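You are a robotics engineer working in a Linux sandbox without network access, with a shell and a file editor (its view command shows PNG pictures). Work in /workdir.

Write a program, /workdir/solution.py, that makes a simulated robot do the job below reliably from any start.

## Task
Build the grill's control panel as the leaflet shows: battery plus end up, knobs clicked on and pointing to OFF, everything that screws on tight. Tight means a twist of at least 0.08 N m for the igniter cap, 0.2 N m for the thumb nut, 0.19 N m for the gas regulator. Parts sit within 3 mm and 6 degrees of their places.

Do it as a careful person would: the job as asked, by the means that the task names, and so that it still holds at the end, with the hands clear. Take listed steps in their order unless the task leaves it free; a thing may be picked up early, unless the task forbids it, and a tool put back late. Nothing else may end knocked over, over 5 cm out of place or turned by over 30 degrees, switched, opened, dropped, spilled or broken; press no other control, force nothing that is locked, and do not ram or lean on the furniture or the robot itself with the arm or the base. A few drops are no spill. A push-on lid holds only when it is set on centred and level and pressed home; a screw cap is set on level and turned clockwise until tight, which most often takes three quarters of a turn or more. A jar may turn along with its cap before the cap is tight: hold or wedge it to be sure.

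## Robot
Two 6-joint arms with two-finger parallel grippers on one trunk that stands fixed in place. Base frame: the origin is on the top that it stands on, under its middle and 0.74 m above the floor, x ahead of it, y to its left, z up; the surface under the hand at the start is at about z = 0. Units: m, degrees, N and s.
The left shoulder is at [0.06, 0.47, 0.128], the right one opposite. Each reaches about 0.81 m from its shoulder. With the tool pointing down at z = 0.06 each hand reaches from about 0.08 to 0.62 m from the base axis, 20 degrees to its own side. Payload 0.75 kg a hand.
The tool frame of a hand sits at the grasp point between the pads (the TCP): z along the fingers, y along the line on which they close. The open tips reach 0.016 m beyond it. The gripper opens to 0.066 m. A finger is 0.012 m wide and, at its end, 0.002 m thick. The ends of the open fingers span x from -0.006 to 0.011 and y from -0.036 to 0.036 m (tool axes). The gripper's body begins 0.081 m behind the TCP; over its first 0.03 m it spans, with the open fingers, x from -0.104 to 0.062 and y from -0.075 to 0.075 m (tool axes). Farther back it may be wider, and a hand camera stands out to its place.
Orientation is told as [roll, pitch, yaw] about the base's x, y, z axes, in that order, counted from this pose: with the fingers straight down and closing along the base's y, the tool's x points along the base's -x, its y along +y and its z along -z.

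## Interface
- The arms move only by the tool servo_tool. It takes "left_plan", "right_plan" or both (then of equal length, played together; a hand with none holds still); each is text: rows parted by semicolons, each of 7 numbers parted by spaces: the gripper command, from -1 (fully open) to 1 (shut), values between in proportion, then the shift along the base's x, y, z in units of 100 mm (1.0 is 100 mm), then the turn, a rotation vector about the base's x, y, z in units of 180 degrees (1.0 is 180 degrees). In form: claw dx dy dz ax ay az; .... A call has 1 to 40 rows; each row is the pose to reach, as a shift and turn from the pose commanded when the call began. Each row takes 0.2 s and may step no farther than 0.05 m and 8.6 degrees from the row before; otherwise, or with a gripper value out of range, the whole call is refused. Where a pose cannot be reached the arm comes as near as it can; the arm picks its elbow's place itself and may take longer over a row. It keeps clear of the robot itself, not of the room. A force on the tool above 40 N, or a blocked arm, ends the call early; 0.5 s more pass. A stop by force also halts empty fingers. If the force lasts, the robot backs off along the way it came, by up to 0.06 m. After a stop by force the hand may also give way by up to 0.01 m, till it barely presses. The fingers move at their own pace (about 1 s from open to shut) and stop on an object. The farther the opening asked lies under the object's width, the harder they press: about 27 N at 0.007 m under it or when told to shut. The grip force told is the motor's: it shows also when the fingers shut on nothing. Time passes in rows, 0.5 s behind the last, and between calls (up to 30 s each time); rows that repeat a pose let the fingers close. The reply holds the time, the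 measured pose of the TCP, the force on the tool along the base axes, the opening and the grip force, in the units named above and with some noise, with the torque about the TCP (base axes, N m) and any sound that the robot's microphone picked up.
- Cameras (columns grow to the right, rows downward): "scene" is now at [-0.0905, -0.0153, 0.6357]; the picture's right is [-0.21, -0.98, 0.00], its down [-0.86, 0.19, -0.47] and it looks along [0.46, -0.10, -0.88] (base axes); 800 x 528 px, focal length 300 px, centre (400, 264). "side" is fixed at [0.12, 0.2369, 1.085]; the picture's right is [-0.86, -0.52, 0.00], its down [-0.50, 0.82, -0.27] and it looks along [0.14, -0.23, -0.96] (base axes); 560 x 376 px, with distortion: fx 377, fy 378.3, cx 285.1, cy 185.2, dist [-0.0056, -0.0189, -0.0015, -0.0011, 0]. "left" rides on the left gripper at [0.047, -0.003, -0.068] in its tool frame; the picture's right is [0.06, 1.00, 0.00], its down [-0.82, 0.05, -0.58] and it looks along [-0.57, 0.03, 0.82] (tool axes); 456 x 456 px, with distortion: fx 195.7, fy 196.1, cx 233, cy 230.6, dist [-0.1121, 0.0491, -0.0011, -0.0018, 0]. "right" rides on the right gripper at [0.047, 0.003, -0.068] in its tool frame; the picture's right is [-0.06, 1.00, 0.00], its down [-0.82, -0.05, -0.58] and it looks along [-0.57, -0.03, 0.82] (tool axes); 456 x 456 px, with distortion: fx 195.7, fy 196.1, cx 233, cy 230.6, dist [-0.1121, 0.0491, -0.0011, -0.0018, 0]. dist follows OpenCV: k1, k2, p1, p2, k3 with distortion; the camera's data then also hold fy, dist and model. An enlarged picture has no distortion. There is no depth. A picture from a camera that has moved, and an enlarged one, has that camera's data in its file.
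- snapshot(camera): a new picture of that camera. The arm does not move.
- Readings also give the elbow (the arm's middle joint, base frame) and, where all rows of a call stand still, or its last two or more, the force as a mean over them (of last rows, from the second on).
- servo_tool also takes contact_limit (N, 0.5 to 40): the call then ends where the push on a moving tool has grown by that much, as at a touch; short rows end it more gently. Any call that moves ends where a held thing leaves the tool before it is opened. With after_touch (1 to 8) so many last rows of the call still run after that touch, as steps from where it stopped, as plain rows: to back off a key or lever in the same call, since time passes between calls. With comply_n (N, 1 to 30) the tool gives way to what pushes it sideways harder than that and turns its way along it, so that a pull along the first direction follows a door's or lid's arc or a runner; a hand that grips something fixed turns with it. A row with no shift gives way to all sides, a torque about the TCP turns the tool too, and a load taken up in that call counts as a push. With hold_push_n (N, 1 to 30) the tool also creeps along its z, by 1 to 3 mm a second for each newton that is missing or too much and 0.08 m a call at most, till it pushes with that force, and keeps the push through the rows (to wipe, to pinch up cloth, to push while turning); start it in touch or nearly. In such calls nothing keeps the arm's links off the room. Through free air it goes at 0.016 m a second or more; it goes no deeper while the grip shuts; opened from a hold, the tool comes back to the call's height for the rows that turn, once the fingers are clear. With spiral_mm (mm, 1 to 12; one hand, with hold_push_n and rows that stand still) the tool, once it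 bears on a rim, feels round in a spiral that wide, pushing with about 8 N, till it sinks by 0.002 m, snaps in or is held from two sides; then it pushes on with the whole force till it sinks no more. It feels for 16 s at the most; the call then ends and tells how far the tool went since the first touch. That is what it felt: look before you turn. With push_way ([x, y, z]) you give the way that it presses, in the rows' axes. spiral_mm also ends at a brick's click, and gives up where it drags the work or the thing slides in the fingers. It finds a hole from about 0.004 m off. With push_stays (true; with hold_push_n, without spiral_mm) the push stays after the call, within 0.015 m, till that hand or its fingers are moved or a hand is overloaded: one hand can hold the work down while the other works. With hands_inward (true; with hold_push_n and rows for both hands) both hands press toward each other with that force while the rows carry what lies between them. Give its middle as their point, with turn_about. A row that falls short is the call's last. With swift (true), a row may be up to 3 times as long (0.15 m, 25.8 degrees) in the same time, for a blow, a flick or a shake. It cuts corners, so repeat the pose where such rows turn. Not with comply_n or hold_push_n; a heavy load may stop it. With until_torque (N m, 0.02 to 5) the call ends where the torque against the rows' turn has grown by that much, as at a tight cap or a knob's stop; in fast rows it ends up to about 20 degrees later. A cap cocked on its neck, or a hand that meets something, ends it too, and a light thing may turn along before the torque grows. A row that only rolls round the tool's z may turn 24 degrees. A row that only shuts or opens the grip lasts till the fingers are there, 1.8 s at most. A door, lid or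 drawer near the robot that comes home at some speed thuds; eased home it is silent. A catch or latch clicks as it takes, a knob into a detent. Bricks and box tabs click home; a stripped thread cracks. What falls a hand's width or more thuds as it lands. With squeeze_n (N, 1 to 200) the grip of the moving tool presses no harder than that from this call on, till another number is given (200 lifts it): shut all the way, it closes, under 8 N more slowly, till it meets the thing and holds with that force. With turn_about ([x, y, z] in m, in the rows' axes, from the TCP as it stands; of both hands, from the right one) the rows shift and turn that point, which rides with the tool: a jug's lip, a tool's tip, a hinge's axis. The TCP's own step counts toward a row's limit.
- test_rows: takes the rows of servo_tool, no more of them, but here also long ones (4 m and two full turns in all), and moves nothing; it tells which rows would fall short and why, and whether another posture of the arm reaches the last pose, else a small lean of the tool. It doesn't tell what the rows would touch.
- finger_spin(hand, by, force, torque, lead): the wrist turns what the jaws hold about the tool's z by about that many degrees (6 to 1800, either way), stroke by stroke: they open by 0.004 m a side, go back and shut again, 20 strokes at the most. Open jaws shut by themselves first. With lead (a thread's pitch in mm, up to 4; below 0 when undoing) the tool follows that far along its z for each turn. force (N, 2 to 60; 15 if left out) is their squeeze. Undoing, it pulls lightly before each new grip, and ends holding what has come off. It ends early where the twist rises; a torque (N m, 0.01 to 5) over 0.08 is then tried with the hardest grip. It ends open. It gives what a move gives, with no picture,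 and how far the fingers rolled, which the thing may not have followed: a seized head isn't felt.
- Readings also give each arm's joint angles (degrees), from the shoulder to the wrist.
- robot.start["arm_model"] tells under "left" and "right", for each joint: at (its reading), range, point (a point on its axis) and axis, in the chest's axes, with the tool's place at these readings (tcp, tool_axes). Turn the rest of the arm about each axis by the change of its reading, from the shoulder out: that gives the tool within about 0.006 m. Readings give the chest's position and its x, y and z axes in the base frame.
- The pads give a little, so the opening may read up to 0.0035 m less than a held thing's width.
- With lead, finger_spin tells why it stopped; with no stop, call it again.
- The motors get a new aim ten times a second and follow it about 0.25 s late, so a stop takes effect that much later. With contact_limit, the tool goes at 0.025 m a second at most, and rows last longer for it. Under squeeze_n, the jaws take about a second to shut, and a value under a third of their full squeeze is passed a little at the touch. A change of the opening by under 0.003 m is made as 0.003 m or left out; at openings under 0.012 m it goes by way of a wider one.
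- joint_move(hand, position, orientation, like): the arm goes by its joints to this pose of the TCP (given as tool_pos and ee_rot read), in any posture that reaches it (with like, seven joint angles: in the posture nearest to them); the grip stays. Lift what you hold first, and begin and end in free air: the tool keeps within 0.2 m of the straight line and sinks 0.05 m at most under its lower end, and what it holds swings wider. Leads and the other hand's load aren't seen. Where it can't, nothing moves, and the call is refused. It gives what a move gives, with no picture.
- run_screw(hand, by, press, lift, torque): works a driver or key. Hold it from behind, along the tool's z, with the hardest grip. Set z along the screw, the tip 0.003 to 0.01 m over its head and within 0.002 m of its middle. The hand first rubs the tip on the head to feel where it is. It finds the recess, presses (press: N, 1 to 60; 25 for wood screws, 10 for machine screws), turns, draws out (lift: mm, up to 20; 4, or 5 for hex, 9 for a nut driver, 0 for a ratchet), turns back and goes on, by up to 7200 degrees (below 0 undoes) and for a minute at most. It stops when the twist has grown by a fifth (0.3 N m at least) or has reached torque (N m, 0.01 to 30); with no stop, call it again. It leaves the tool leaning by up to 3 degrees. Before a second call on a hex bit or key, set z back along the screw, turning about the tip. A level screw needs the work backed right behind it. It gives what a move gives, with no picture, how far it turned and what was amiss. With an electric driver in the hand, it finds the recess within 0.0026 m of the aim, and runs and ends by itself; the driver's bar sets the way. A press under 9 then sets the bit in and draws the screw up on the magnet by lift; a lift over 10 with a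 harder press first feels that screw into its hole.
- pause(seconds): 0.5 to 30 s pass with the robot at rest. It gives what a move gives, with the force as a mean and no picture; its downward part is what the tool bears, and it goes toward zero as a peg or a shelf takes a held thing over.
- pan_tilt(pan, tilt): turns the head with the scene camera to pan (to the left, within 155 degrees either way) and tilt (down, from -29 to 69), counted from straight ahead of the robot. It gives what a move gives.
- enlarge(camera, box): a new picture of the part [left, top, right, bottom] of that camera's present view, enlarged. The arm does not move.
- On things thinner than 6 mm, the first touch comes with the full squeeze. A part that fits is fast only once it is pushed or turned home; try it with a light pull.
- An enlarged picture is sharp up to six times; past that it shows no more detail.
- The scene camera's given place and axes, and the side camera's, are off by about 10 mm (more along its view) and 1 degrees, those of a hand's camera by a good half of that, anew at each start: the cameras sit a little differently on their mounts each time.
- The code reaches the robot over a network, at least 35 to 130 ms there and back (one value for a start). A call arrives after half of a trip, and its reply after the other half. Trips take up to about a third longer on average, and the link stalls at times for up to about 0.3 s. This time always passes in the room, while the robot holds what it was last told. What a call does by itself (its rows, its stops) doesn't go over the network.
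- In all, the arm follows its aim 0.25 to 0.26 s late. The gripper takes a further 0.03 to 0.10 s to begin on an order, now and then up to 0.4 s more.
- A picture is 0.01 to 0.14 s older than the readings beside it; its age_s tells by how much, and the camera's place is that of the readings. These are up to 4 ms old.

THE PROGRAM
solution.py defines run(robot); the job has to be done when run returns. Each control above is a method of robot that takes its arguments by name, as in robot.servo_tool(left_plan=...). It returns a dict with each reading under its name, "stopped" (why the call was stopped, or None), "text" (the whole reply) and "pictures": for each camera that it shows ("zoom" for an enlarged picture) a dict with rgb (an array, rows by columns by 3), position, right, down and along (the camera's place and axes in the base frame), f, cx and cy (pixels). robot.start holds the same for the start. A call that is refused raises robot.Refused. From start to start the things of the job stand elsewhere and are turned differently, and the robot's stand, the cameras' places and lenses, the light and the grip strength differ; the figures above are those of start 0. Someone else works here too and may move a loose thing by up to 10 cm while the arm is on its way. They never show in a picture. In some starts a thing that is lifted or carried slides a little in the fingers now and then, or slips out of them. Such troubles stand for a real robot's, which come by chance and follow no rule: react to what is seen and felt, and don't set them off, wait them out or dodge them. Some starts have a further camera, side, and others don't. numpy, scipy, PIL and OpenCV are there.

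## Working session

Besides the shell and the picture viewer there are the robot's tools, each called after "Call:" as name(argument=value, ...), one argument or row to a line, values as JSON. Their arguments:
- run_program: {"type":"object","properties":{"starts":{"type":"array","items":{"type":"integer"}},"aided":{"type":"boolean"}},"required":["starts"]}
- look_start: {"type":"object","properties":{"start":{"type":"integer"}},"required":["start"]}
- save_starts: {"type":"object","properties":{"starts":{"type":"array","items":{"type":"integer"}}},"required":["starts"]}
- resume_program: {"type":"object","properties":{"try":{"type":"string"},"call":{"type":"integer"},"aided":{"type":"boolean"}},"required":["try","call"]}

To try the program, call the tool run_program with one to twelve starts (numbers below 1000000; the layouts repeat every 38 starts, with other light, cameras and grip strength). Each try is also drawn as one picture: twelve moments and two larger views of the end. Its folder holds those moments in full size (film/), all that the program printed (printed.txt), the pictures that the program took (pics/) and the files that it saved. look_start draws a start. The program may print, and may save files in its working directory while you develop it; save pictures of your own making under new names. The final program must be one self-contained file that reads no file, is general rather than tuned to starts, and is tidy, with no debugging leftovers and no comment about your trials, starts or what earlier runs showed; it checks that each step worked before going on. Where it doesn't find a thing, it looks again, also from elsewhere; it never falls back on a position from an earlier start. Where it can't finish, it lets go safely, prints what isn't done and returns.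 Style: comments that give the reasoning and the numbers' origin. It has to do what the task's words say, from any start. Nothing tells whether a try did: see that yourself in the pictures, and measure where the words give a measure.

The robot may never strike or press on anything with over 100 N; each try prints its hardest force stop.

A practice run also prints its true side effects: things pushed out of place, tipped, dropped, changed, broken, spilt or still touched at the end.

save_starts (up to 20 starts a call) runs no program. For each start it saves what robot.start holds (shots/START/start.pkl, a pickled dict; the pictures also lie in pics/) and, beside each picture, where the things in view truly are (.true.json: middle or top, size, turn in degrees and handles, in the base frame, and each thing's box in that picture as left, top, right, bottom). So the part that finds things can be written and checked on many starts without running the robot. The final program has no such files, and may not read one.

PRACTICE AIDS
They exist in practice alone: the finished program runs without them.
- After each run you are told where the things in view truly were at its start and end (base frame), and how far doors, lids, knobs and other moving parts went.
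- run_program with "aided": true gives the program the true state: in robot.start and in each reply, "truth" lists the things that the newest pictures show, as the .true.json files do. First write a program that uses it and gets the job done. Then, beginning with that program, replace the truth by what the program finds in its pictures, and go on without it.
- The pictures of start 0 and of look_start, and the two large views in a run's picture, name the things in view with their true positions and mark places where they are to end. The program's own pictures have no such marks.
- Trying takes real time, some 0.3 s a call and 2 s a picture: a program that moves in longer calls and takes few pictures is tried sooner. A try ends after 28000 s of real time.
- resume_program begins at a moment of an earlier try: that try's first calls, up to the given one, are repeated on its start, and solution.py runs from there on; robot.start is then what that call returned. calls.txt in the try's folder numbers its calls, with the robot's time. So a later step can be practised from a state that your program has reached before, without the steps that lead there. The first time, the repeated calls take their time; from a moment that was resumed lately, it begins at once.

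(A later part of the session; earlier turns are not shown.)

```bash
cd /workdir && cat src/p3_arm.py
```

```text
# ---------------------------------------------------------------------------------------------
# The arms
# ---------------------------------------------------------------------------------------------

# Link lengths and the forward set of the elbow, from the joints' places in robot.start["arm_model"].
UPPER_ARM, FOREARM, WRIST_TO_TCP, ELBOW_SET = 305.94, 300.0, 200.0, 11.31
FINGERS_DOWN = np.diag([-1.0, 1.0, -1.0])
OPEN = 66.0


def hand_pose(at, yaw, tilt=0.0):
    """The fingers pointing down, or tilted about the line on which they close."""
    return pose(at, euler("ZY", (yaw, tilt)) @ FINGERS_DOWN)


def camera_of(picture):
    u, _, v = np.linalg.svd(np.array([picture[key] for key in ("right", "down", "along")], float).T)
    return pose(1000 * np.asarray(picture["position"]), u @ v)


def enlarge(robot, name, lens, camera, points, border):
    """An enlarged picture that just holds the points, for a camera at the given pose."""
    p = carry(inv(camera), points)
    flat = np.clip(p[:, :2] / np.maximum(p[:, 2:], 1.0), -1.6, 1.6)
    k1, k2 = lens.get("dist", (0.0, 0.0))[:2]
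    r2 = np.square(flat).sum(1, keepdims=True)
    pixels = flat * (1 + k1 * r2 + k2 * r2 * r2) * lens["f"] + (lens["cx"], lens["cy"])
    size = np.array(lens["rgb"].shape[1::-1], float)
    low, high = np.clip(pixels.min(0), 0, size), np.clip(pixels.max(0), 0, size)
    half = size / 2 * np.clip(((high - low) / size).max() + border, 1 / 6, 1)
    middle = np.clip((low + high) / 2, half, size - half)
    box = [int(round(edge)) for edge in (*(middle - half), *(middle + half))]
    return robot.enlarge(camera=name, box=box)["pictures"]["zoom"]


class Arm:
    """One arm. It is steered in joint angles, since both of its faults are the joints':
    each lags behind its command by its friction, and each reads off by a fixed angle."""

    def __init__(self, robot, side):
        self.robot, self.side = robot, side
        start = robot.start
        self.shoulder = 1000 * (np.array(start["chest position"]) + start["arm_model"][side]["point"][1])
        # The waist meets the robot's body at 77 degrees inward and 65 outward (test_rows tells);
        # at 26 the elbow is 5 mm from full stretch. The other limits are those of arm_model.
        inward = -1 if side == "left" else 1
        waist = sorted((76.5 * inward, -64.0 * inward))
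        self.low = np.array([waist[0], -104, 26, -175, 12, -172], float)
        self.high = np.array([waist[1], 70, 178, 175, 126, 172], float)
        self.play = np.array([0.08, 0.6, 0.28, 0.05, 0.1, 0.12])   # how far friction lets each joint lag
        self.lag = np.zeros(6)                                      # command minus reading
        self.error = np.zeros(6)                                    # true angle minus reading
        self.claw = -1.0
        self.take(start)
        self.lens = start["pictures"][side]
        self.told_mount = inv(self.place(self.read)) @ camera_of(self.lens)
        self.mount = self.told_mount
        # At rest the arm points a little outward, where it hides nothing from the head's camera.
        self.rest = hand_pose((self.shoulder + (256, -45 * inward, 0)) * (1, 1, 0) + 260 * Z, -10 * inward)

    # Kinematics. Both work on one pose or on a stack of them.

    def place(self, q):
        q = np.asarray(q, float)
        fore = euler("ZY", np.stack([q[..., 0], q[..., 1] + q[..., 2]], -1))
        upper = euler("ZY", np.stack([q[..., 0], q[..., 1] + ELBOW_SET], -1))
        T = np.zeros(q.shape[:-1] + (4, 4))
        T[..., :3, :3], T[..., 3, 3] = fore @ euler("ZYZ", q[..., 3:]), 1
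        T[..., :3, 3] = (self.shoulder + UPPER_ARM * upper[..., 2] + FOREARM * fore[..., 2]
                         + WRIST_TO_TCP * T[..., :3, 2])
        return T

    def joints(self, T):
        """Joint angles for a tool pose; out of reach, the elbow comes out straight."""
        wrist = T[..., :3, 3] - WRIST_TO_TCP * T[..., :3, 2] - self.shoulder
        bend = np.arccos(np.clip(((wrist ** 2).sum(-1) - UPPER_ARM ** 2 - FOREARM ** 2)
                                 / (2 * UPPER_ARM * FOREARM), -1, 1))
        waist = np.arctan2(wrist[..., 1], wrist[..., 0])
        lean = (np.arctan2(np.hypot(wrist[..., 0], wrist[..., 1]), wrist[..., 2])
                - np.arctan2(FOREARM * np.sin(bend), UPPER_ARM + FOREARM * np.cos(bend)))
        R = np.swapaxes(euler("ZY", np.degrees(np.stack([waist, lean + bend], -1))), -1, -2) @ T[..., :3, :3]
        q = [waist, lean, bend, np.arctan2(R[..., 1, 2], R[..., 0, 2]),
             np.arccos(np.clip(R[..., 2, 2], -1, 1)), np.arctan2(R[..., 2, 1], -R[..., 2, 0])]
        return np.degrees(np.stack(q, -1)) + (0, -ELBOW_SET, ELBOW_SET, 0, 0, 0)

    def readings_for(self, T):
        return self.joints(T) - self.error

    @property
    def tool(self):
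        """Where the tool truly is, as far as is known."""
        return self.place(self.read + self.error)

    def take(self, reply):
        turn = euler("xyz", reply[self.side + "_ee_rot"]) @ FINGERS_DOWN
        self.read = self.joints(pose(1000 * np.array(reply[self.side + "_tool_pos"]), turn))
        self.width = 1000 * reply[self.side + "_width"]
        self.squeeze = reply[self.side + "_finger_force"]
        self.reply = reply

    def leeway(self, T):
        """The degrees left to the nearest joint limit, for one pose or a stack."""
        q = self.readings_for(T)
        # Rolled toward the forearm, the hand's bracket takes up about 20 degrees of the wrist's bend.
        bracket = 106 + np.maximum(0, 150 - np.abs(q[..., 5])) - q[..., 4]
        return np.minimum(np.minimum(q - self.low, self.high - q).min(-1), bracket)

    def within_reach(self, T):
        """Pose T, leaning out about the TCP no more than the arm needs to reach it."""
        outward = unit((T[:3, 3] - self.shoulder) * (1, 1, 0))
        turns = Rotation.from_rotvec(np.outer(np.arange(0, 40, 0.5), np.cross(outward, Z)), degrees=True)
        leaning = np.tile(T, (len(turns), 1, 1))
        leaning[:, :3, :3] = turns.as_matrix() @ T[:3, :3]
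        leeway = self.leeway(leaning)
        return leaning[np.argmax(leeway >= min(6, leeway.max() - 1))]

    # Motion

    def send(self, aims, **options):
        """Commands the tool through the aims, one to a row. False if the robot ended that early."""
        for first in range(0, len(aims), 40):
            rows, before = aims[first:first + 40], self.place(self.read + self.lag)
            steps = [gap(before, aim) / np.repeat((100, 180), 3) for aim in rows]
            plan = ";".join(" ".join(f"{value:.5f}" for value in (self.claw, *step)) for step in steps)
            self.take(self.robot.servo_tool(**{self.side + "_plan": plan}, **options))
            self.lag = wrap(self.joints(rows[-1]) - self.read)
            if self.reply["stopped"] or any("out of reach" in key for key in self.reply):
                self.lag = np.zeros(6)
                return False
        return True

    def follow(self, path, stride=45.0, pressing=False, **options):
        """Runs along finely spaced joint readings, each command led by the joint's play."""
        lags = [np.clip(self.lag, -self.play, self.play)]
        for step in np.diff(np.vstack([self.read, path]), axis=0):
            lags.append(np.clip(lags[-1] + 4 * step, -self.play, self.play))
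        aims = self.place(np.vstack([self.read + self.lag, path + np.array(lags[1:])]))
        moves = np.array([gap(a, b) for a, b in zip(aims, aims[1:])])
        # A row goes a stride or 8 degrees at most; the first and the last are short, so nothing jerks.
        cost = np.r_[0, np.cumsum(np.maximum(np.linalg.norm(moves[:, :3], axis=1) / stride,
                                             np.linalg.norm(moves[:, 3:], axis=1) / 8.0))]
        total = cost[-1]
        marks = [*np.linspace(0.5, total - 0.5, int(total) + 1), total - 0.12] if total > 1 else [0.8 * total]
        rows = []
        for at in np.interp([*marks, total], cost, np.arange(len(cost))):
            index = min(int(at), len(moves) - 1)
            rows.append(moved(aims[index], moves[index] * (at - index)))
        done = self.send(rows, **options)
        if done and not pressing:
            self.lag = lags[-1]
        return done

    def line(self, A, B):
        step = gap(A, B)
        count = int(max(length(step[:3]) / 4, length(step[3:]) / 1.5)) + 1
        return self.readings_for(np.array([moved(A, step * (k + 1) / count) for k in range(count)]))

    def sweep(self, A, B):
        """The way by the joints, which keeps inside their limits, levelled where the reach allows."""
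        start, goal = self.readings_for(A), self.readings_for(B)
        share = np.linspace(0, 1, int(np.abs(goal - start).max()) + 3)[1:]
        path = start + share[:, None] * (goal - start)
        poses = self.place(path + self.error)
        poses[:, 2, 3] = A[2, 3] + share * (B[2, 3] - A[2, 3])
        return self.readings_for(poses) if self.leeway(poses).min() > self.leeway(np.array([A, B])).min().clip(max=6) - 1 else path

    def run(self, path, **options):
        if not self.follow(path, **options):
            raise Setback(f"the {self.side} arm fell short: {self.reply['stopped'] or 'out of reach'}")

    def go(self, T, within=None, **options):
        """Moves in a straight line; with a tolerance, corrects until the readings agree."""
        self.run(self.line(self.tool, T), **options)
        for _ in range(4 if within else 0):
            miss = gap(self.tool, T)
            if length(miss[:2]) < within and abs(miss[2]) < 1.5 * within and length(miss[3:]) < within:
                break
            self.run(self.line(self.tool, T))

    def push(self, force, **options):
        """Presses straight down with a force; the robot takes the push back when the call ends."""
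        self.send([self.place(self.read + self.lag)] * 5, hold_push_n=force, push_way=[0, 0, -1], **options)
        self.lag = np.zeros(6)

    def relax(self):
        """Takes the command back to where the arm is, so that it no longer presses."""
        self.follow(self.read[None])

    def grip(self, width, **options):
        self.claw, lag = float(np.clip(1 - 2 * width / OPEN, -1, 1)), self.lag
        self.send([self.place(self.read + lag)], **options)
        self.lag = lag

    # The hand's camera

    def look(self, points, border=0.1):
        picture = enlarge(self.robot, self.side, self.lens, self.tool @ self.mount, points, border)
        read = self.joints(camera_of(picture) @ inv(self.told_mount))
        self.read = read
        return View(picture, self.tool @ self.mount)

    def upper_arm(self):
        shape = Shape()
        elbow = self.shoulder + UPPER_ARM * euler("ZY", (self.read[0], self.read[1]))[:, 2]
        shape.block(np.vstack([end + corners(*[(-28, 28)] * 3) for end in (self.shoulder, elbow)]))
        return shape

    def fingers(self):
        """The fingers as something that hides what is behind them."""
        return fingers_shape(round(self.width)), self.tool, 1.5

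    def find_camera(self):
        """Finds how the camera truly sits on the hand, from where the fingers show at three openings."""
        views, shapes = [], []
        for width in (33, 50, OPEN):
            self.grip(width)
            views.append(self.look(carry(self.tool, corners((-10, 15), (-45, 45), (-25, 16))), border=0.05))
            views[-1].camera = self.told_mount
            shapes.append(fingers_shape(self.width))
        fits = []
        for ahead in (0, -10, 10, -20, 20):
            T = locate(shapes[0], [pose(self.told_mount[:3, 2] * ahead)], views[0], 20, (8, 8, 8, 0.6, 0.6, 0.6)).T
            fits.append(fit(shapes, T, views, (8, 8, 8, 0.6, 0.6, 0.6), expected=pose()))
        best = max(fits, key=lambda each: each.support)
        if best.support < 0.7:
            raise Setback(f"the {self.side} camera does not show its fingers clearly")
        self.mount = inv(best.T) @ self.told_mount


class Head:
    """The scene camera."""

    def __init__(self, robot):
        self.robot = robot
        self.lens = robot.start["pictures"]["scene"]
        self.told = camera_of(self.lens)
        self.mount = pose()         # the true pose of the camera within the one that is told

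    def look(self, points, border=0.02):
        camera = self.told @ self.mount
        p = carry(inv(camera), points)
        if (np.abs(p[:, :2]) * self.lens["f"] > 0.92 * p[:, 2:] * (self.lens["cx"], self.lens["cy"])).any():
            x, y, z = np.mean(points, axis=0) - camera[:3, 3]
            self.robot.pan_tilt(pan=float(np.degrees(np.arctan2(y, x))),
                                tilt=float(min(np.degrees(np.arctan2(-z, np.hypot(x, y))), 68)))
            camera = camera_of(self.robot.snapshot(camera="scene")["pictures"]["scene"]) @ self.mount
        picture = enlarge(self.robot, "scene", self.lens, camera, points, border)
        self.told = camera_of(picture)
        return View(picture, self.told @ self.mount)

    def find_camera(self, view, shape, known, seen):
        """Finds how the camera truly sits, from a thing at a known pose that a view showed at another."""
        from_camera = Shape().add(shape, inv(view.camera) @ known)
        found = fit(from_camera, seen @ inv(known) @ view.camera, [view], (10, 10, 10, 1, 1, 1), expected=view.camera)
        self.mount = self.mount @ inv(found.T) @ view.camera
```

```bash
cd /workdir && cat src/p4_bench.py src/p5_survey.py
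```

```text
# ---------------------------------------------------------------------------------------------
# The bench: where the manifold is, and how far the arms and cameras are off
# ---------------------------------------------------------------------------------------------

# How far each joint may read off: these make up the 2 to 6 degrees that the tool is said to be off.
JOINT_SPREAD = np.array([1.0, 0.7, 0.8, 2.2, 1.5, 3.0])


class Bench:
    def __init__(self, robot):
        self.robot = robot
        self.arms = [Arm(robot, side) for side in ("left", "right")]
        self.head = Head(robot)
        self.random = np.random.default_rng(0)
        self.manifold = self.leaflet = None
        self.loose = []                     # things on the table
        self.mounted = []                   # things on the manifold, with poses in its frame
        self.work = MANIFOLD                # the manifold with all that is on it

    def scenery(self, but=None):
        """Everything that stands about, as (shape, pose)."""
        return [(self.work, self.manifold), (LEAFLET, self.leaflet), (ROBOT, pose())] + [
            (thing.kind.shape, thing.T) for thing in self.loose if thing is not but]

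    def spot_manifold(self):
        """Finds the manifold in a wide picture, however it is turned."""
        view = self.head.look(corners((150, 520), (-380, 420), [0]))
        guesses = [pose((330, y, 0), Z * yaw) for y in (-120, 20, 160) for yaw in range(0, 360, 3)]
        rough = locate(MANIFOLD, guesses, view, 130, (20, 20, 10, 1, 1, 5), tries=5)
        view = self.head.look(carry(rough.T, MANIFOLD.bounds(25)))
        found = locate(MANIFOLD, [spun(rough.T, yaw) for yaw in (-2, 0, 2)], view, 25, (20, 20, 10, 1, 1, 5))
        if found.support < 0.45:
            raise Setback("the manifold is not to be seen")
        # The camera's height is off, the table's is not: slide the manifold along the line of sight onto it.
        self.manifold = pose(view.at_height(view.project(found.T[:3, 3]), 0), Z * yaw_of(found.T))
        return view, found.T

    def spot_leaflet(self):
        view = self.head.look(carry(self.manifold, corners((-340, 340), (150, 450), (0, 270))))
        guesses = [self.manifold @ pose((x, 250, 0), Z * yaw) for x in (-100, 100) for yaw in range(-30, 31, 2)]
        self.leaflet = locate(LEAFLET, guesses, view, 120, (20, 20, 3, 1, 1, 4)).T

    def viewpoints(self, arm):
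        """Four poses well above the manifold that see much of it and differ in every joint."""
        along = carry(self.manifold, corners(np.linspace(-200, 200, 11), [0], [30]))
        chosen = []
        for wanted in [(0, 0, 190), (75, 20, 150), (-75, -10, 150), (0, -20, 140)]:
            roll, tilt, height = wanted
            options = []
            for x, y in itertools.product(range(-180, 181, 45), range(-120, 61, 30)):
                at = carry(self.manifold, (x, y, height))
                T = hand_pose(at, roll + yaw_of(self.manifold) + 90, tilt)
                if arm.leeway(T) > 8 and length((at - arm.shoulder)[:2]) > 260:
                    p = carry(inv(T @ arm.mount), along)
                    u, v = p[:, 0] / p[:, 2], p[:, 1] / p[:, 2]
                    seen = (p[:, 2] > 0) & (np.abs(u) < 0.9) & (v > -0.9) & ((v < -0.2) | (np.abs(u) < 0.3))
                    options.append(((seen / p[:, 2]).sum(), T))
            chosen += [max(options, key=lambda each: each[0])[1]] if options else []
        return chosen

    def calibrate(self):
        """Solves for both arms' joint errors and the manifold's place, from its pose in several pictures."""
        for arm in self.arms:
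            arm.run(arm.sweep(arm.tool, arm.rest))
            arm.find_camera()
        head_view, in_head_view = self.spot_manifold()
        spotted, sights = self.manifold, []
        spread = np.r_[JOINT_SPREAD, JOINT_SPREAD, 15, 15, 1.5]
        state, covariance = np.zeros(15), np.diag(spread ** 2)

        def manifold_at(x):
            return moved(spotted, np.r_[x[12:14], 0, 0, 0, x[14]])

        def camera_at(x, k, read):
            return self.arms[k].place(read + x[6 * k:6 * k + 6]) @ self.arms[k].mount

        def misses(x):
            # A sight is good to about 1 mm and a third of a degree.
            return np.concatenate([x / spread] + [
                gap(manifold_at(x) @ near, camera_at(x, k, read) @ seen @ near) * np.repeat((1, 3), 3)
                for k, read, seen, near in sights])

        for k, arm in enumerate(self.arms):
            count = len(sights)
            for T in self.viewpoints(arm):
                arm.run(arm.sweep(arm.tool, T))
                view = arm.look(carry(self.manifold, MANIFOLD.bounds(10)))
                guesses = [view.camera @ inv(camera_at(x, k, arm.read)) @ manifold_at(x)
                           for x in self.random.multivariate_normal(state, covariance, 40)]
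                found = locate(MANIFOLD, guesses, view, 30, (15, 15, 15, 5, 5, 5), [arm.fingers()], tries=4)
                if found.support < 0.55:
                    continue
                near = pose((np.clip(carry(inv(found.T), view.camera[:3, 3])[0], -150, 150), 0, 30))
                sights.append((k, arm.read, inv(view.camera) @ found.T, near))
                solved = least_squares(misses, state, loss="soft_l1", f_scale=2)
                state, covariance = solved.x, np.linalg.inv(solved.jac.T @ solved.jac)
                self.manifold = manifold_at(state)
                self.arms[0].error, self.arms[1].error = state[:6], state[6:12]
            arm.run(arm.sweep(arm.tool, arm.rest))
            if len(sights) < count + 2:
                raise Setback(f"the {arm.side} camera does not show the manifold clearly")
        self.head.find_camera(head_view, MANIFOLD, self.manifold, in_head_view)


# ---------------------------------------------------------------------------------------------
# Finding the loose things
# ---------------------------------------------------------------------------------------------

TABLE = corners((-30, 640), (-640, 640), [0])       # as much of the top as the arms can reach

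# The ranges of View.tint for each paint, counted from the table's tint, as measured on the parts.
PAINTS = {"brass": ((0.3, 0.1, -9), (9, 9, 9)), "red": ((0.15, -9, -9), (9, -0.2, 9)),
          "blue": ((-9, -0.25, -9), (-0.38, 0.02, 0)), "green": ((-0.3, 0.07, -9), (0.2, 9, -0.3)),
          "black": ((-0.45, -0.13, -9), (0.15, 0.07, -0.5)), "white": ((-0.5, -0.17, -0.25), (-0.1, 0.05, 9)),
          "steel": ((-0.5, -0.13, -0.9), (0.15, 0.06, 9)), "wood": ((0.2, -0.06, -1.3), (1.0, 0.17, 9))}


def paint_match(view, shape, T, wood, others=()):
    """How well the colours in the picture agree with the shape's (0 to 1); each paint counts alike."""
    points, normals = shape.faces[:, :3], shape.faces[:, 3:]
    index = np.flatnonzero((unit(carry(inv(T), view.camera[:3, 3]) - points) * normals).sum(1) > 0.3)
    index = index[view.unhidden(shape, T, points[index], others)]
    u, v = np.round(view.project(carry(T, points[index]))).astype(int).T
    tint, paint = view.tint[v, u] - wood, np.array(shape.paint)[index]
    shares = [((tint[paint == name] > low) & (tint[paint == name] < high)).all(1).mean()
              for name, (low, high) in PAINTS.items() if (paint == name).sum() >= 4]
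    return float(np.mean(shares)) if shares else 0.0


def table_mask(view):
    u, v = np.meshgrid(*map(np.arange, view.size))
    ground = view.at_height(np.dstack([u, v]), 0)
    ahead = (ground - view.camera[:3, 3]) @ view.camera[:3, 2] > 0
    return ahead & ((ground > TABLE.min(0)) & (ground < TABLE.max(0)))[..., :2].all(-1)


def blobs(view, wood, covered, least):
    """Patches of the table, largest first, that are not wood and that nothing known covers."""
    tint = view.tint - wood
    odd = ((np.abs(tint[..., 0]) > 0.15) | (np.abs(tint[..., 1]) > 0.09) | (tint[..., 2] < -0.85)) & ~covered
    scale = view.f / length(view.at_height(view.size / 2, 0) - view.camera[:3, 3])
    # The gaps between the planks are under 3 mm wide.
    odd = cv2.morphologyEx(odd.astype(np.uint8), cv2.MORPH_OPEN, np.ones((int(3 * scale) + 2,) * 2))
    count, labels, stats, _ = cv2.connectedComponentsWithStats(odd)
    order = 1 + np.argsort(-stats[1:, cv2.CC_STAT_AREA])
    return [labels == k for k in order if stats[k, cv2.CC_STAT_AREA] > least * scale ** 2]


def identify(view, blob, wood, others):
    """The kind and the pose that best explain a blob, with a score from 0 to 1."""
    pixels = np.argwhere(blob)[:, ::-1]
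    ground = view.at_height(pixels, 10)
    axis = np.linalg.eigh(np.cov(ground[:, :2].T))[1][:, 1]
    long = np.ptp(ground[:, :2] @ axis) > 170
    results = []
    for kind in [PANEL] if long else [each for each in LEAFLET_ORDER + [STAND] if each is not PANEL]:
        at = view.at_height(pixels.mean(0), kind.height / 2) * (1, 1, 0)
        if long:
            turns = [np.degrees(np.arctan2(axis[1], axis[0])) + np.arange(-6, 7, 2) + end for end in (0, 180)]
        else:
            turns = np.array_split(np.arange(0, kind.period or 1, 15), max(1, kind.period // 90))
        for yaws in turns:
            found = locate(kind.shape, [pose(at, Z * yaw) for yaw in yaws], view, 12 + kind.radius / 3,
                           (10, 10, 1.5, 0.7, 0.7, 10), others, tries=1)
            covers = (view.silhouette(kind.shape, found.T, 1.5) & blob).sum() / blob.sum()
            score = found.support * paint_match(view, kind.shape, found.T, wood, others) * covers ** 0.3
            results.append((score, Thing(kind, found.T)))
    return max(results, key=lambda each: each[0])


class Survey:
    """Takes stock of the table: each patch that nothing known explains is looked at closely."""

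    def __init__(self, bench):
        self.bench = bench

    def covered(self, view):
        """Pixels that are off the table or show something known."""
        shapes = self.bench.scenery() + [(arm.upper_arm(), pose()) for arm in self.bench.arms]
        return ~table_mask(view) | np.any([view.silhouette(shape, T, 5) for shape, T in shapes], axis=0)

    def scan(self, look, view, wood, least):
        bench, done = self.bench, np.zeros(view.rgb.shape[:2], bool)
        for _ in range(25):
            left = blobs(view, wood, self.covered(view) | done, least)
            if not left:
                break
            ground = view.at_height(np.argwhere(left[0])[:, ::-1], 10)
            close = look(corners(*zip(ground.min(0) - 35, ground.max(0) + 35)))
            u, v = np.clip(close.project(ground), 0, close.size - 1).astype(int).T
            blob = max(blobs(close, wood, self.covered(close), 40), key=lambda each: each[v, u].sum(), default=None)
            if blob is None or not blob[v, u].any():
                done |= left[0]
                continue
            score, thing = identify(close, blob, wood, [(shape, T, 1) for shape, T in bench.scenery()])
            if score > 0.42 and all(length((thing.T - other.T)[:3, 3]) > 12 for other in bench.loose):
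                bench.loose.append(thing)
                if (view.silhouette(thing.kind.shape, thing.T, 5) & left[0]).any():
                    continue
            done |= left[0]

    def run(self):
        head = self.bench.head
        self.bench.loose = []
        wide = head.look(TABLE * (1, 0.8, 1))
        wood = np.median(wide.tint[~self.covered(wide)], axis=0)
        # The panel is taken from the wide picture, where it lies whole; small things need closer ones.
        self.scan(head.look, wide, wood, 6000)
        for y, x in itertools.product((-640, -320, 0, 320), (-30, 305)):
            self.scan(head.look, head.look(corners((x, x + 335), (y, y + 320), (0, 30)), 0), wood, 70)
```

```bash
cd /workdir && cat src/p6_plan.py src/p7_job.py
```

```text
# ---------------------------------------------------------------------------------------------
# Planning: which hand, which grip, and by which way
# ---------------------------------------------------------------------------------------------

TRAVEL_HEIGHT = 115.0       # the finished work is under 100 mm high
RELAY = 60.0                # a grip that costs more is weighed against setting the part down between
TILTS = sorted(range(-45, 46, 5), key=abs)


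class Grip:
    """How a hand takes a part: G is the tool's pose in the part's frame."""

    def __init__(self, arm, kind, yaw, width, tip, tilt):
        self.arm, self.width, self.tilt = arm, width, tilt
        self.opening = min(width + 20, OPEN)
        turn = hand_pose((0, 0, 0), yaw, tilt)
        # The middle of the pads lies 3 mm off the roll axis; a part that is to spin belongs on the axis.
        pad = carry(turn, (1 if kind.torque and not tilt else 3, 0, 11))
        lowest = carry(turn, [(-2, 0, 16), (8, 0, 16)])[:, 2].min()
        self.G = shifted(turn, (-pad[0], -pad[1], tip - lowest))
        self.clear = kind.height - tip + 8      # the rise that takes the fingers off the part
        self.cost = tilt ** 2 / 40


def clearance(cloud, T, shapes):
    """How near the shapes, given in the frame T, come to the cloud's points."""
    least = 30.0
    for shape in shapes:
        box = carry(T, shape.bounds(least))
        near = np.all([(axis > low) & (axis < high) for axis, low, high in zip(cloud.T, box.min(0), box.max(0))], 0)
        if near.any():
            least = min(least, shape.distance(carry(inv(T), cloud[near])).min())
    return least


def lowest_point(T, shapes):
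    return min(carry(T, np.vstack(shape.hulls))[:, 2].min() for shape in shapes)


def strain(arm, poses, rise):
    """A cost for working near the joints' limits, at the poses and on the way down to them."""
    leeway = np.minimum(arm.leeway(poses), arm.leeway(pose(Z * rise) @ poses))
    return np.where(leeway > 2, 60 / np.maximum(leeway, 2), np.inf)


class Planner:
    def __init__(self, bench):
        self.bench = bench
        self.refused = []           # hand poses that the robot could not take

    def cloud(self, but=None):
        return np.asfortranarray(np.vstack([carry(T, shape.cloud) for shape, T in self.bench.scenery(but)]))

    def best_turn(self, grip, parts, rise, opening, cloud):
        """Of a part's like poses, the one at which the hand works with most ease: (cost, pose)."""
        tools = parts @ grip.G
        strains = strain(grip.arm, tools, rise)
        hand = hand_shape(round(opening))
        best = np.inf, None
        for k in np.argsort(strains):
            if strains[k] >= best[0]:
                break
            if any(length(gap(tools[k], T)) < 25 for T in self.refused):
                continue
            over_table = carry(tools[k], np.vstack(hand.hulls[4:]))[:, 2].min() - 8
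            room = min(over_table, *(clearance(cloud, shifted(tools[k], Z * up), [hand]) for up in (0, rise)))
            if room > 1 and strains[k] + 40 / room < best[0]:
                best = strains[k] + 40 / room, parts[k]
        return best

    def plan(self, thing, seat):
        """(cost, grip, the part's pose to take it at, the pose to bring it to, whether that is its seat)."""
        kind, cloud = thing.kind, self.cloud(but=thing)
        starts, ends, plans = {}, {}, []
        for tilt, arm, (yaw, width, tip) in itertools.product(TILTS, self.bench.arms, kind.grips):
            grip = Grip(arm, kind, yaw, width, tip, tilt)
            if any(cost < min(2 * grip.cost + 8, RELAY) for cost, *_ in plans):
                break
            start = self.best_turn(grip, thing.T @ kind.turns, grip.clear, grip.opening, cloud)
            end = (np.inf, None) if kind.torque and tilt else self.best_turn(
                grip, self.bench.manifold @ seat @ kind.turns, kind.mouth + 10, width + 10, cloud)
            plans.append((2 * grip.cost + start[0] + end[0], grip, start[1], end[1], True))
            for options, (cost, T) in ((starts, start), (ends, end)):
                if cost + grip.cost < options.get((arm, tilt), [np.inf])[0]:
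                    options[arm, tilt] = cost + grip.cost, grip, T
        best = min(plans, key=lambda each: each[0])
        if best[0] > RELAY and starts and ends:
            best = min([best] + self.relays(kind, list(starts.values()), list(ends.values()), cloud),
                       key=lambda each: each[0])
        return best

    def relays(self, kind, starts, ends, cloud):
        """Plans that set the part down on a free place, from where another grip can mount it."""
        floor = np.full((160, 280), 255, np.uint8)      # 5 mm cells
        origin = np.array([-50, -700])
        cells = np.round((cloud[cloud[:, 2] < TRAVEL_HEIGHT, :2] - origin) / 5).astype(int)
        floor[tuple(np.clip(cells, 0, np.array(floor.shape) - 1).T)] = 0
        free = 5 * cv2.distanceTransform(floor, cv2.DIST_L2, 5)
        spots = np.array([pose((x, y, 0)) for x in range(140, 541, 20) for y in range(-420, 421, 20)])
        spots = spots[:, None] @ np.array([pose(turn=Z * yaw) for yaw in range(0, 360, 15)])
        foot = kind.shape.cloud[::len(kind.shape.cloud) // 80 + 1]
        cells = np.round((spots[..., :2, :2] @ foot[:, :2].T + spots[..., :2, 3:] - origin[:, None]) / 5).astype(int)
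        room = free[np.clip(cells[..., 0, :], 0, 159), np.clip(cells[..., 1, :], 0, 279)].min(-1)
        usable = room > 10
        if not usable.any():
            return []
        choices = []
        for options in (starts, ends):
            costs = np.full((len(options), *usable.shape), np.inf)
            for row, (cost, grip, _) in zip(costs, options):
                row[usable] = cost + grip.cost + strain(grip.arm, spots[usable] @ grip.G, grip.clear)
            choices.append(costs if kind.period else costs.min(2, keepdims=True))
        bound = choices[0].min(0) + choices[1].min(0) + 400 / np.maximum(room if kind.period else room[:, :1], 1)
        plans = []
        for spot, yaw in zip(*np.unravel_index(np.argsort(bound, axis=None)[:40], bound.shape)):
            legs = []
            for options, costs in zip((starts, ends), choices):
                cost, grip, T = options[np.argmin(costs[:, spot, yaw])]
                ease, there = self.best_turn(grip, spots[spot, yaw] @ kind.turns, grip.clear, grip.opening, cloud)
                legs.append((cost + grip.cost + ease, grip, T, there))
            if np.isfinite(bound[spot, yaw]):
                plans.append((legs[0][0] + legs[1][0] + 400 / room[spot, yaw], *legs[0][1:], False))
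        return plans

    def rise(self, arm, T, shapes):
        """Poses from T straight up to the travel height."""
        poses = [T]
        while lowest_point(poses[-1], shapes) < TRAVEL_HEIGHT:
            poses.append(arm.within_reach(shifted(T, Z * 4 * len(poses))))
        return poses

    def route(self, arm, start, goal, load=None, but=None):
        """Joint readings that lead up, over and down to the goal, clear of everything."""
        shapes = [hand_shape(round(arm.width))] + ([load] if load else [])
        up, down = self.rise(arm, start, shapes), self.rise(arm, goal, shapes)[::-1]
        ends = arm.joints(np.array([up[-1], down[0]]))
        # Where the direct way is not clear, the hand turns over the open middle of its own side.
        inward = np.sign(-arm.shoulder[1])
        middle = [arm.place((45 * inward, 0, 90, 0, 90, roll)) for roll in ends[:, 5]]
        middle = [pose(T[:3, 3] * (1, 1, 0) + 220 * Z, T[:3, :3]) for T in middle]
        cloud, routes = self.cloud(but), []
        for vias in ([], middle[:1], middle[1:], middle):
            stops = [up[-1], *vias, down[0]]
            over = np.vstack([arm.sweep(a, b) for a, b in zip(stops, stops[1:])])
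            poses = arm.place(over[::2] + arm.error)
            room = min(min(clearance(cloud, T, shapes), lowest_point(T, shapes) - 80) for T in poses)
            routes.append((room, over))
            if room > 14:
                break
        room, over = max(routes, key=lambda each: each[0])
        if room < 2:
            raise Setback(f"there is no clear way for the {arm.side} arm")
        return np.vstack([arm.readings_for(np.array(up)), over, arm.readings_for(np.array(down))])


# ---------------------------------------------------------------------------------------------
# Handling the parts
# ---------------------------------------------------------------------------------------------

class Job:
    def __init__(self, robot):
        self.robot = robot
        self.bench = Bench(robot)
        self.planner = Planner(self.bench)
        self.survey = Survey(self.bench)
        self.arm = self.grip = self.thing = None        # the hand at work, its grip and its part
        self.hold = None                                # the part's pose in the tool's frame, while held

    def travel(self, arm, goal):
        load = None if self.hold is None else Shape().add(self.thing.kind.shape, self.hold)
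        # A way that ends a few millimetres short of its course is simply taken up again from there.
        if not arm.follow(self.planner.route(arm, arm.tool, goal, load, but=self.thing)):
            if arm.reply["stopped"]:
                raise Setback(f"the {arm.side} arm stopped: {arm.reply['stopped']}")
            arm.run(self.planner.route(arm, arm.tool, goal, load, but=self.thing))

    def park(self, arm):
        if length(gap(arm.tool, arm.rest)) > 30:
            self.travel(arm, arm.rest)

    # Looking

    def sight(self, reach):
        """Finds the part anew with the hand's camera, within reach of where it was."""
        thing, arm = self.thing, self.arm
        view = arm.look(carry(thing.T, thing.kind.shape.bounds(reach)), border=0.03)
        others = [arm.fingers()] + [(shape, T, 1) for shape, T in self.bench.scenery(but=thing)]
        found = locate(thing.kind.shape, [thing.T], view, reach, (8, 8, 2, 0.7, 0.7, 6), others)
        if found.support < 0.55:
            raise Setback(f"the {thing.kind.name} is not where it was")
        thing.T = found.T

    def sight_held(self, view=None):
        """Finds how the part sits in the fingers."""
        arm, shape = self.arm, self.thing.kind.shape
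        expected = arm.tool @ self.hold
        view = view or arm.look(carry(expected, shape.bounds(6)), border=0.03)
        found = locate(shape, [expected], view, 5, (2, 2, 2, 2, 2, 2), [arm.fingers()])
        if found.support < 0.5:
            raise Setback(f"the {self.thing.kind.name} does not show in the fingers")
        self.hold = inv(arm.tool) @ found.T

    def sight_work(self, seat, expected):
        """The manifold's pose as the hand's camera sees it around a seat, and the picture."""
        arm, reach = self.arm, max(70, self.thing.kind.radius + 20)
        view = arm.look(carry(expected @ seat, corners((-reach, reach), (-45, 45), (-20, 50))), border=0.03)
        held = self.thing.T if self.hold is None else arm.tool @ self.hold
        others = [arm.fingers(), (self.thing.kind.shape, held, 2)]
        found = locate(self.bench.work, [expected], view, 8, (4, 4, 3, 0.7, 0.7, 0.7), others)
        if found.support < 0.45:
            raise Setback("the manifold is not where it was")
        return found.T, view

    # Taking and setting down

    def pick(self, grip, thing, T):
        self.arm, self.grip, self.thing = grip.arm, grip, thing
        arm, thing.T = grip.arm, T
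        for other in self.bench.arms:
            if other is not arm:
                self.park(other)
        arm.grip(grip.opening)
        self.travel(arm, shifted(T @ grip.G, Z * (grip.clear + 8)))
        self.sight(20)
        arm.go(shifted(thing.T @ grip.G, Z * grip.clear), within=2)
        arm.go(shifted(thing.T @ grip.G, Z * 5), stride=15)
        self.sight(6)
        arm.go(thing.T @ grip.G, within=1)
        arm.grip(0)
        self.hold = inv(arm.tool) @ thing.T
        self.hold[1, 3] = 0         # the fingers centre it
        if abs(arm.width - grip.width) > 5:
            raise Setback(f"the fingers closed to {arm.width:.0f} mm on the {thing.kind.name}")
        arm.go(shifted(arm.tool, Z * 10), stride=10)
        self.sight_held()

    def release(self):
        """Opens the fingers and lifts them off the part."""
        arm, grip = self.arm, self.grip
        arm.relax()
        self.thing.T, self.hold = arm.tool @ self.hold, None
        arm.grip(min(grip.width + 10, OPEN))
        arm.go(arm.within_reach(shifted(arm.tool, Z * grip.clear)), stride=15)

    def set_down(self, T):
        arm = self.arm
        self.travel(arm, shifted(T, Z * 15) @ inv(self.hold))
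        self.sight_held()
        arm.go(shifted(T, Z * 5) @ inv(self.hold))
        arm.go(shifted(T, Z * -2.5) @ inv(self.hold), stride=4, pressing=True)
        self.release()
        self.sight(10)

    # Mounting

    def align(self, seat):
        """Brings the part to just above the mouth of its seat; returns the seat's pose."""
        arm, kind, work = self.arm, self.thing.kind, self.bench.manifold

        def tool_at(height):
            return shifted(work @ seat, Z * (kind.mouth + height)) @ inv(self.hold)

        self.travel(arm, tool_at(14))
        for attempt in range(6):
            work, view = self.sight_work(seat, work)
            self.sight_held(view)
            miss = gap(arm.tool @ self.hold, work @ seat)
            lean = angle_between((arm.tool @ self.hold)[:3, 2], work[:3, 2])
            off = length(miss[:2]) + abs(np.radians(miss[5])) * kind.radius * bool(kind.period)
            if attempt and off < 0.6 + 0.15 * attempt and lean < 1.5:
                break
            # Coming from above, all joints already lean on their friction the way they will go on.
            arm.run(np.vstack([arm.line(arm.tool, tool_at(9)), arm.line(tool_at(9), tool_at(3))]), stride=6)
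        return work @ seat

    def height_over(self, place):
        return (self.arm.tool @ self.hold - place)[2, 3]

    def lower(self, place):
        """Lowers the part toward its place; returns the height at which it stands then."""
        arm, height = self.arm, self.thing.kind.mouth
        # The arm gives about 1 mm to each newton, so an aim 9 mm below the part presses gently.
        while height > -4 and self.height_over(place) < height + 5:
            height = max(height - 9, -4)
            arm.go(shifted(place, Z * height) @ inv(self.hold), stride=4, pressing=True)
        return self.height_over(place)

    def mount(self, T):
        arm, thing, kind = self.arm, self.thing, self.thing.kind
        seat = inv(self.bench.manifold) @ T
        place = self.align(seat)
        if self.lower(place) > 2.5 and not kind.torque and not kind.clicks:
            arm.relax()
            arm.push(10, spiral_mm=3)
        if kind.torque:
            arm.take(self.robot.finger_spin(hand=arm.side, by=720, force=15, torque=1.3 * kind.torque, lead=2))
            arm.lag[:] = 0
        elif kind.clicks:
            arm.relax()
            arm.push(20, spiral_mm=2)
        self.release()
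        work, view = self.sight_work(seat, place @ inv(seat))
        found = locate(kind.shape, [work @ seat, thing.T], view, 6, (3, 3, 3, 2, 2, 4),
                       [arm.fingers(), (self.bench.work, work, 0.5)])
        self.bench.loose.remove(thing)
        thing.T = inv(work) @ found.T
        self.bench.mounted.append(thing)
        self.bench.work = Shape().add(self.bench.work, pose()).add(kind.shape, thing.T)

    def fill(self, kind, seat):
        while True:
            things = [thing for thing in self.bench.loose if thing.kind is kind]
            if not things:
                raise Setback(f"no {kind.name} is to be seen")
            thing, (cost, grip, start, end, final) = min(((thing, self.planner.plan(thing, seat)) for thing in things),
                                                         key=lambda each: each[1][0])
            if not np.isfinite(cost):
                raise Setback(f"no hand can take the {kind.name}")
            self.pick(grip, thing, start)
            if final:
                return self.mount(end)
            self.set_down(end)

    def run(self):
        self.bench.calibrate()
        self.bench.spot_leaflet()
        self.survey.run()
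        for kind in LEAFLET_ORDER:
            for seat in kind.seats:
                self.fill(kind, seat)
        for arm in self.bench.arms:
            self.park(arm)
```

```bash
cd /workdir && cat dev/h.py dev/lg.sh dev/sv.py dev/vt.py dev/refit.py dev/t14.py; ls dev runs
```

```text
# dev harness: logs to log.txt, keeps fitted views in views/, prints a short summary
import os,sys,time,pickle,traceback,json
np.set_printoptions(precision=1,suppress=True,linewidth=200)
_log=open('log.txt','w'); os.makedirs('views',exist_ok=True); _S=dict(n=0,calls=0,truth={},job=None,last=None)
_NAME={'gas valve':'valve','knob bezel':'bezel','burner knob':'knob','thumb nut':'thumb nut','spark igniter':'igniter','igniter battery':'battery','front panel':'panel','igniter cap':'igniter cap','gas regulator':'regulator','gas manifold':'manifold'}
def L(*a): print(f"[{_S['calls']}]",*[round(x,2) if isinstance(x,float) else x for x in a],file=_log,flush=True)
class _Rob:
    def __init__(s,r): s.r=r; s.start=r.start; s.Refused=r.Refused
    def __getattr__(s,n):
        f=getattr(s.r,n)
        def call(**k):
            _S['calls']+=1; r=f(**k); _S['last']=r
            if r.get('truth'): _S['truth']=r['truth']
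            std=('time_s','left_','right_','chest','head','text','pictures','stopped','truth')
            ex={a:b for a,b in r.items() if not a.startswith(std) and 'joints allow' not in a}
            if r.get('stopped') or (ex and n not in('enlarge','snapshot')) or n=='finger_spin': L('  !',n,{a:b for a,b in k.items() if 'plan' not in a},r.get('stopped'),ex)
            return r
        return call
def _true(name,near):
    c=[t for t in _S['truth'] if _NAME.get(t['name'])==name]
    if not c: return None
    return min(c,key=lambda t:length(np.array(t['centre'][:2])*1000-near[:2]))
def _rel():
    j=_S['job']; th=j.thing
    if th is None: return ''
    T=th.T if j.hold is None else j.arm.tool@j.hold
    if th in j.bench.mounted: T=j.bench.manifold@T
    t=_true(th.kind.name,T[:3,3]); m=_true('manifold',T[:3,3])
    if not t: return ''
    M=pose((m['centre'][0]*1000,m['centre'][1]*1000,0),Z*m['yaw']) if m else j.bench.manifold
    return f"TRUE {carry(inv(M),np.array(t['centre'])*1000)} foot {t['foot_top_z'][0]*1000:.0f} yaw {wrap(t['yaw']-yaw_of(M)):.0f} tilt {t['tilt']}"
_locate=locate
def locate(shape,guesses,view,*a,**k):
    f=_locate(shape,guesses,view,*a,**k); who=sys._getframe(1).f_code.co_name
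    if who not in('identify','calibrate','find_camera'):
        _S['n']+=1; g=gap(guesses[0],f.T); L(f'   v{_S["n"]} {who} sup',f.support,f.count,'moved',g)
        others=a[2] if len(a)>2 else k.get('others',())
        p,t,_=view.outline(shape,f.T,others); px,n=view.across(f.T,p,t) if len(p) else (np.zeros((0,2)),)*2
        ok=np.zeros(0,bool)
        if len(p): off,cl=view.find_edges(px,n,2); ok=(abs(off)<1.6)&(cl>.25)
        j=_S['job']; hand=j.arm and j.arm.tool
        cv2.imwrite(f'views/{_S["n"]}.jpg',view.rgb[...,::-1],[cv2.IMWRITE_JPEG_QUALITY,93])
        pickle.dump(dict(who=who,px=px.astype(np.float32),ok=ok,T=f.T,guess=guesses[0],camera=view.camera,f=view.f,cx=view.centre[0]+.5,cy=view.centre[1]+.5,kind=j.thing and j.thing.kind.name,tool=hand,width=j.arm and j.arm.width,sup=f.support),open(f'views/{_S["n"]}.pkl','wb'))
    return f
def _wrap(cls,name,before=None,after=None):
    f=getattr(cls,name)
    def g(s,*a,**k):
        if before: L(*before(s,*a,**k))
        r=f(s,*a,**k)
        if after: L(*after(s,r,*a,**k))
        return r
    setattr(cls,name,g)
def _force(j): return np.array(j.arm.reply[j.arm.side+'_ft_force'])
_wrap(Job,'pick',lambda s,g,t,T:('PICK',t.kind.name,g.arm.side,'tilt',g.tilt,'w',g.width,T[:2,3],'q',g.arm.joints(T@g.G)),lambda s,r,g,t,T:(' picked w',s.arm.width,'F',s.arm.squeeze,'hold-nominal',gap(inv(g.G),s.hold)))
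_wrap(Job,'set_down',lambda s,T:('SETDOWN',T[:2,3]),lambda s,r,T:(' set',gap(T,s.thing.T)))
_wrap(Job,'align',lambda s,seat:(' ALIGN',seat[:3,3],'q',s.arm.joints(s.bench.manifold@seat@inv(s.hold))),lambda s,r,seat:(' aligned',gap(r,s.arm.tool@s.hold),'hold-nominal',gap(inv(s.grip.G),s.hold),_rel()))
_wrap(Job,'lower',None,lambda s,r,p,*a:(' lowered',r,gap(p,s.arm.tool@s.hold),'F',_force(s)))
_wrap(Arm,'push',None,lambda s,r,f,**k:(' pushed z',s.tool[2,3],'F',_force(_S['job'])))
_wrap(Job,'mount',None,lambda s,r,T:(' MOUNTED',s.thing.kind.name,gap(inv(s.bench.manifold)@T,s.thing.T),_rel()))
_wrap(Survey,'run',None,lambda s,r:('SURVEY',[(t.kind.name,*t.T[:2,3].round().astype(int).tolist()) for t in s.bench.loose]))
_init=Setback.__init__
def _sb(s,m): _init(s,m); L('SETBACK',m); print('!',_S['calls'],m)
Setback.__init__=_sb
def _go(robot):
    j=_S['job']=Job(_Rob(robot)); t0=time.process_time()
    try: j.run()
    except Exception: L(traceback.format_exc()); print(traceback.format_exc().splitlines()[-1])
    print('mounted',len(j.bench.mounted),'cpu',round(time.process_time()-t0))
def run(robot): _go(robot)
#!/bin/bash
# lg.sh RUNPREFIX [from] [to] : the log without the single fits
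awk -v a=${2:-0} -v b=${3:-99999} '{n=substr($1,2)+0} /^\[/{on=(n>=a&&n<=b)} on' /workdir/runs/$1*/log.txt | grep -v "${V:- v[0-9]* }" | grep -v SURVEY | sed 's/  */ /g' | cut -c1-${W:-330}
# sv.py RUN cols n1 n2 ... : overlay pictures of logged fits
import sys,pickle,glob,cv2,numpy as np
sys.path.insert(0,'/workdir/dev')
from mont import mont
run=glob.glob(f'/workdir/runs/{sys.argv[1]}*')[0]; ims=[]; lab=[]
for n in sys.argv[3:]:
    raw=n.endswith('r'); n=n.rstrip('r')
    im=cv2.imread(f'{run}/views/{n}.jpg'); d=pickle.load(open(f'{run}/views/{n}.pkl','rb'))
    if not raw:
        for a,ok in zip(d['px'],d['ok']): cv2.circle(im,(int(a[0]*16),int(a[1]*16)),9,(0,255,0) if ok else (255,0,255),-1,cv2.LINE_AA,4)
    ims.append(im); lab.append(f"{n} {d['who']} {d['sup']:.2f}")
mont(ims,int(sys.argv[2]),labels=lab)
# dev helpers: load the source parts into one namespace
import glob, pickle, sys, time, re
sys.path.insert(0,'/workdir/dev')
from mont import mont
for _f in sorted(glob.glob('/workdir/src/p*.py')):
    exec(compile(open(_f).read(),_f,'exec'))
np.set_printoptions(precision=2,suppress=True,linewidth=170)
def campose(p):
    R=np.array([p['right'],p['down'],p['along']],float).T; u,_,v=np.linalg.svd(R)
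    return pose(np.array(p['position'])*1000,u@v)
def draw(view,items,others=(),scale=1,img=None):
    im=cv2.resize(view.rgb[...,::-1],None,fx=scale,fy=scale,interpolation=cv2.INTER_CUBIC) if img is None else img
    im=np.ascontiguousarray(im)
    for shape,T in items:
        p,t,_=view.outline(shape,T,others)
        if not len(p): continue
        px,n=view.across(T,p,t); off,cl=view.find_edges(px,n,2)
        for a,o,c in zip(px,off,cl):
            a=(a+.5)*scale-.5
            cv2.circle(im,(int(a[0]*16),int(a[1]*16)),14,(0,255,0) if abs(o)<1.6 and c>.25 else (255,0,255),-1,cv2.LINE_AA,4)
    return im
def bundle(make,P,views,poses,spread,reaches,free=None,sig=1.0,verbose=True,others=None):
    names=list(free or P); P=dict(P); P0=dict(P); poses=list(poses); exp=list(poses); K=len(names)
    for reach in reaches:
        cache={}
        def get(key):
            if key not in cache:
                mk=(lambda Q:make(Q)) if key is None else (lambda Q:make(Q,key))
                S=mk(P); Sd=[]
                for n in names:
                    for e in (0.004,-0.004):
                        s=mk({**P,n:P[n]+e})
                        if len(s.edges)==len(S.edges) and len(s.walls)==len(S.walls): break
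                    else: s=S; print('bad',n)
                    Sd.append((s,e))
                cache[key]=S,Sd
            return cache[key]
        blocks=[]
        for i,(vs,T) in enumerate(zip(views,poses)):
            for v in vs:
                S,Sd=get(getattr(v,'key',None))
                p,t,idx=v.outline(S,T,others[i] if others else ())
                if len(p)<5: continue
                px,nr=v.across(T,p,t); off,cl=v.find_edges(px,nr,reach)
                w=carry(T,p); q=carry(inv(v.camera),w)
                pull=np.c_[nr,-(nr*q[:,:2]).sum(1)/q[:,2]]*v.f/q[:,2:]@v.camera[:3,:3].T
                eye=carry(inv(T),v.camera[:3,3])
                Jp=np.array([(np.clip((s.outline(eye)[0][idx]-p)/e,-5,5)@T[:3,:3].T*pull).sum(1) for s,e in Sd]).T.reshape(len(p),K)
                blocks.append((i,np.c_[Jp,pull,np.radians(np.cross(w-T[:3,3],pull))],off,cl))
        N=K+6*len(poses); step=np.zeros(N)
        pri=np.r_[np.full(K,1/sig**2),np.tile(1/np.square(np.array(spread,float)),len(poses))]
        drift=np.r_[[P[n]-P0[n] for n in names],np.concatenate([gap(a,b) for a,b in zip(exp,poses)])]
        for scale in np.geomspace(reach,max(reach/4,.8),5):
            H=np.diag(pri); g=-pri*drift; sup=[]
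            for i,J,off,cl in blocks:
                ix=np.r_[np.arange(K),K+6*i+np.arange(6)]; r=off-J@step[ix]
                w=cl/(1+(r/scale)**2)**2/4
                H[np.ix_(ix,ix)]+=J.T@(J*w[:,None]); g[ix]+=J.T@(w*off); sup.append(np.mean(np.minimum(2*cl,1)*(abs(r)<1.6)))
            step=np.linalg.solve(H,g)
        for k,n in enumerate(names): P[n]+=step[k]
        poses=[moved(T,step[K+6*i:K+6*i+6]) for i,T in enumerate(poses)]
    sd=np.sqrt(np.diag(np.linalg.inv(H)))[:K]
    if verbose: print(', '.join(f"{n}={P[n]:.2f}"+(f"(±{s:.1f})" if s>.15 else '') for n,s in zip(names,sd))); print('support',np.round(sup,2))
    return P,poses
# refit the two-decimal literals of a shape function in src/p2_things.py
exec(open('/workdir/dev/vt.py').read())
SRC='/workdir/src/p2_things.py'; NUM=re.compile(r'(?<![\w.])\d+\.\d\d+(?![\d])')
def source(name):
    t=open(SRC).read(); i=t.index(f'def {name}_shape'); j=t.find('\n\n\n',i); return t[i:j if j>0 else None]
def maker(name):
    t=source(name); P={k:float(k) for k in NUM.findall(t)}; ns=dict(globals())
    exec(NUM.sub(lambda m:f"P['{m[0]}']",t).replace('_shape()','_shape(P)'),ns)
    return ns[name+'_shape'],P
def write(name,P):
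    t=source(name); new={}
    for k,v in P.items():
        s=f'{abs(v):.2f}'
        while s in new.values(): v=abs(v)+.01; s=f'{v:.2f}'
        new[k]=s
    a=open(SRC).read(); open(SRC,'w').write(a.replace(t,NUM.sub(lambda m:new[m[0]],t)))
class Fake:
    def __init__(s,st): s.start=pickle.load(open(f'/workdir/shots/{st}/start.pkl','rb'))
exec(open('/workdir/dev/refit.py').read())
out=pickle.load(open('/workdir/dev/zoomfits.pkl','rb')); ims=[]
for n in sys.argv[1:]:
    mk,P=maker(n); o=out[n]; print(n)
    views=[[View(x[1],x[1]['camera'])] for x in o]; poses=[pose(v[0].at_height(v[0].project(x[2][:3,3]),0),Z*yaw_of(x[2])) for x,v in zip(o,views)]
    P,poses=bundle(mk,P,views,poses,[10,10,.3,.3,.3,5],(8,6,5,4,3,2,2),sig=1.5)
    write(n,P)
    for k in (0,3):
        v=views[k][0]; im=draw(v,[(mk(P),poses[k])],scale=2); c=(v.project(carry(poses[k],(0,0,20)))*2).astype(int)
        ims.append(np.pad(im,((200,200),(200,200),(0,0)))[c[1]+36:c[1]+364,c[0]:c[0]+400])
mont(ims,4)
dev:
P.pkl
__pycache__
allparts.py
build.py
cal.pkl
e_cal.py
e_fric.py
e_map.py
e_survey.py
fing.pkl
geo_cal.py
geo_cal2.py
geo_fing.py
geo_fing2.py
geo_man.py
geo_man2.py
geo_parts.py
geo_roll.py
h.py
lay.py
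lg.sh
lib0.py
m0.png
m12.png
m16.png
m4.png
m8.png
man.pkl
mont.py
p2_backup.py
parts.pkl
plot.py
refit.py
roll.pkl
showd.py
sv.py
t1.py
t10.py
t11.py
t12.py
t13.py
t14.py
t15.py
t16.py
t17.py
t18.py
t19.py
t2.py
t3.py
t4.py
t5.py
t6.py
t7.py
t8.py
t9.py
v.png
v2.png
vt.py
zoomfits.pkl

runs:
002_start0
004_start0
005_start38
006_start1
006_start2
006_start38
007_start0
008_start0
009_start6
010_start0
010_start1
010_start2
010_start3
011_start2
011_start3
012_start2
012_start3
013_start0
014_start0
014_start1
014_start2
014_start3
014_start4
014_start5
014_start6
014_start7
015_start0
016_start0
```

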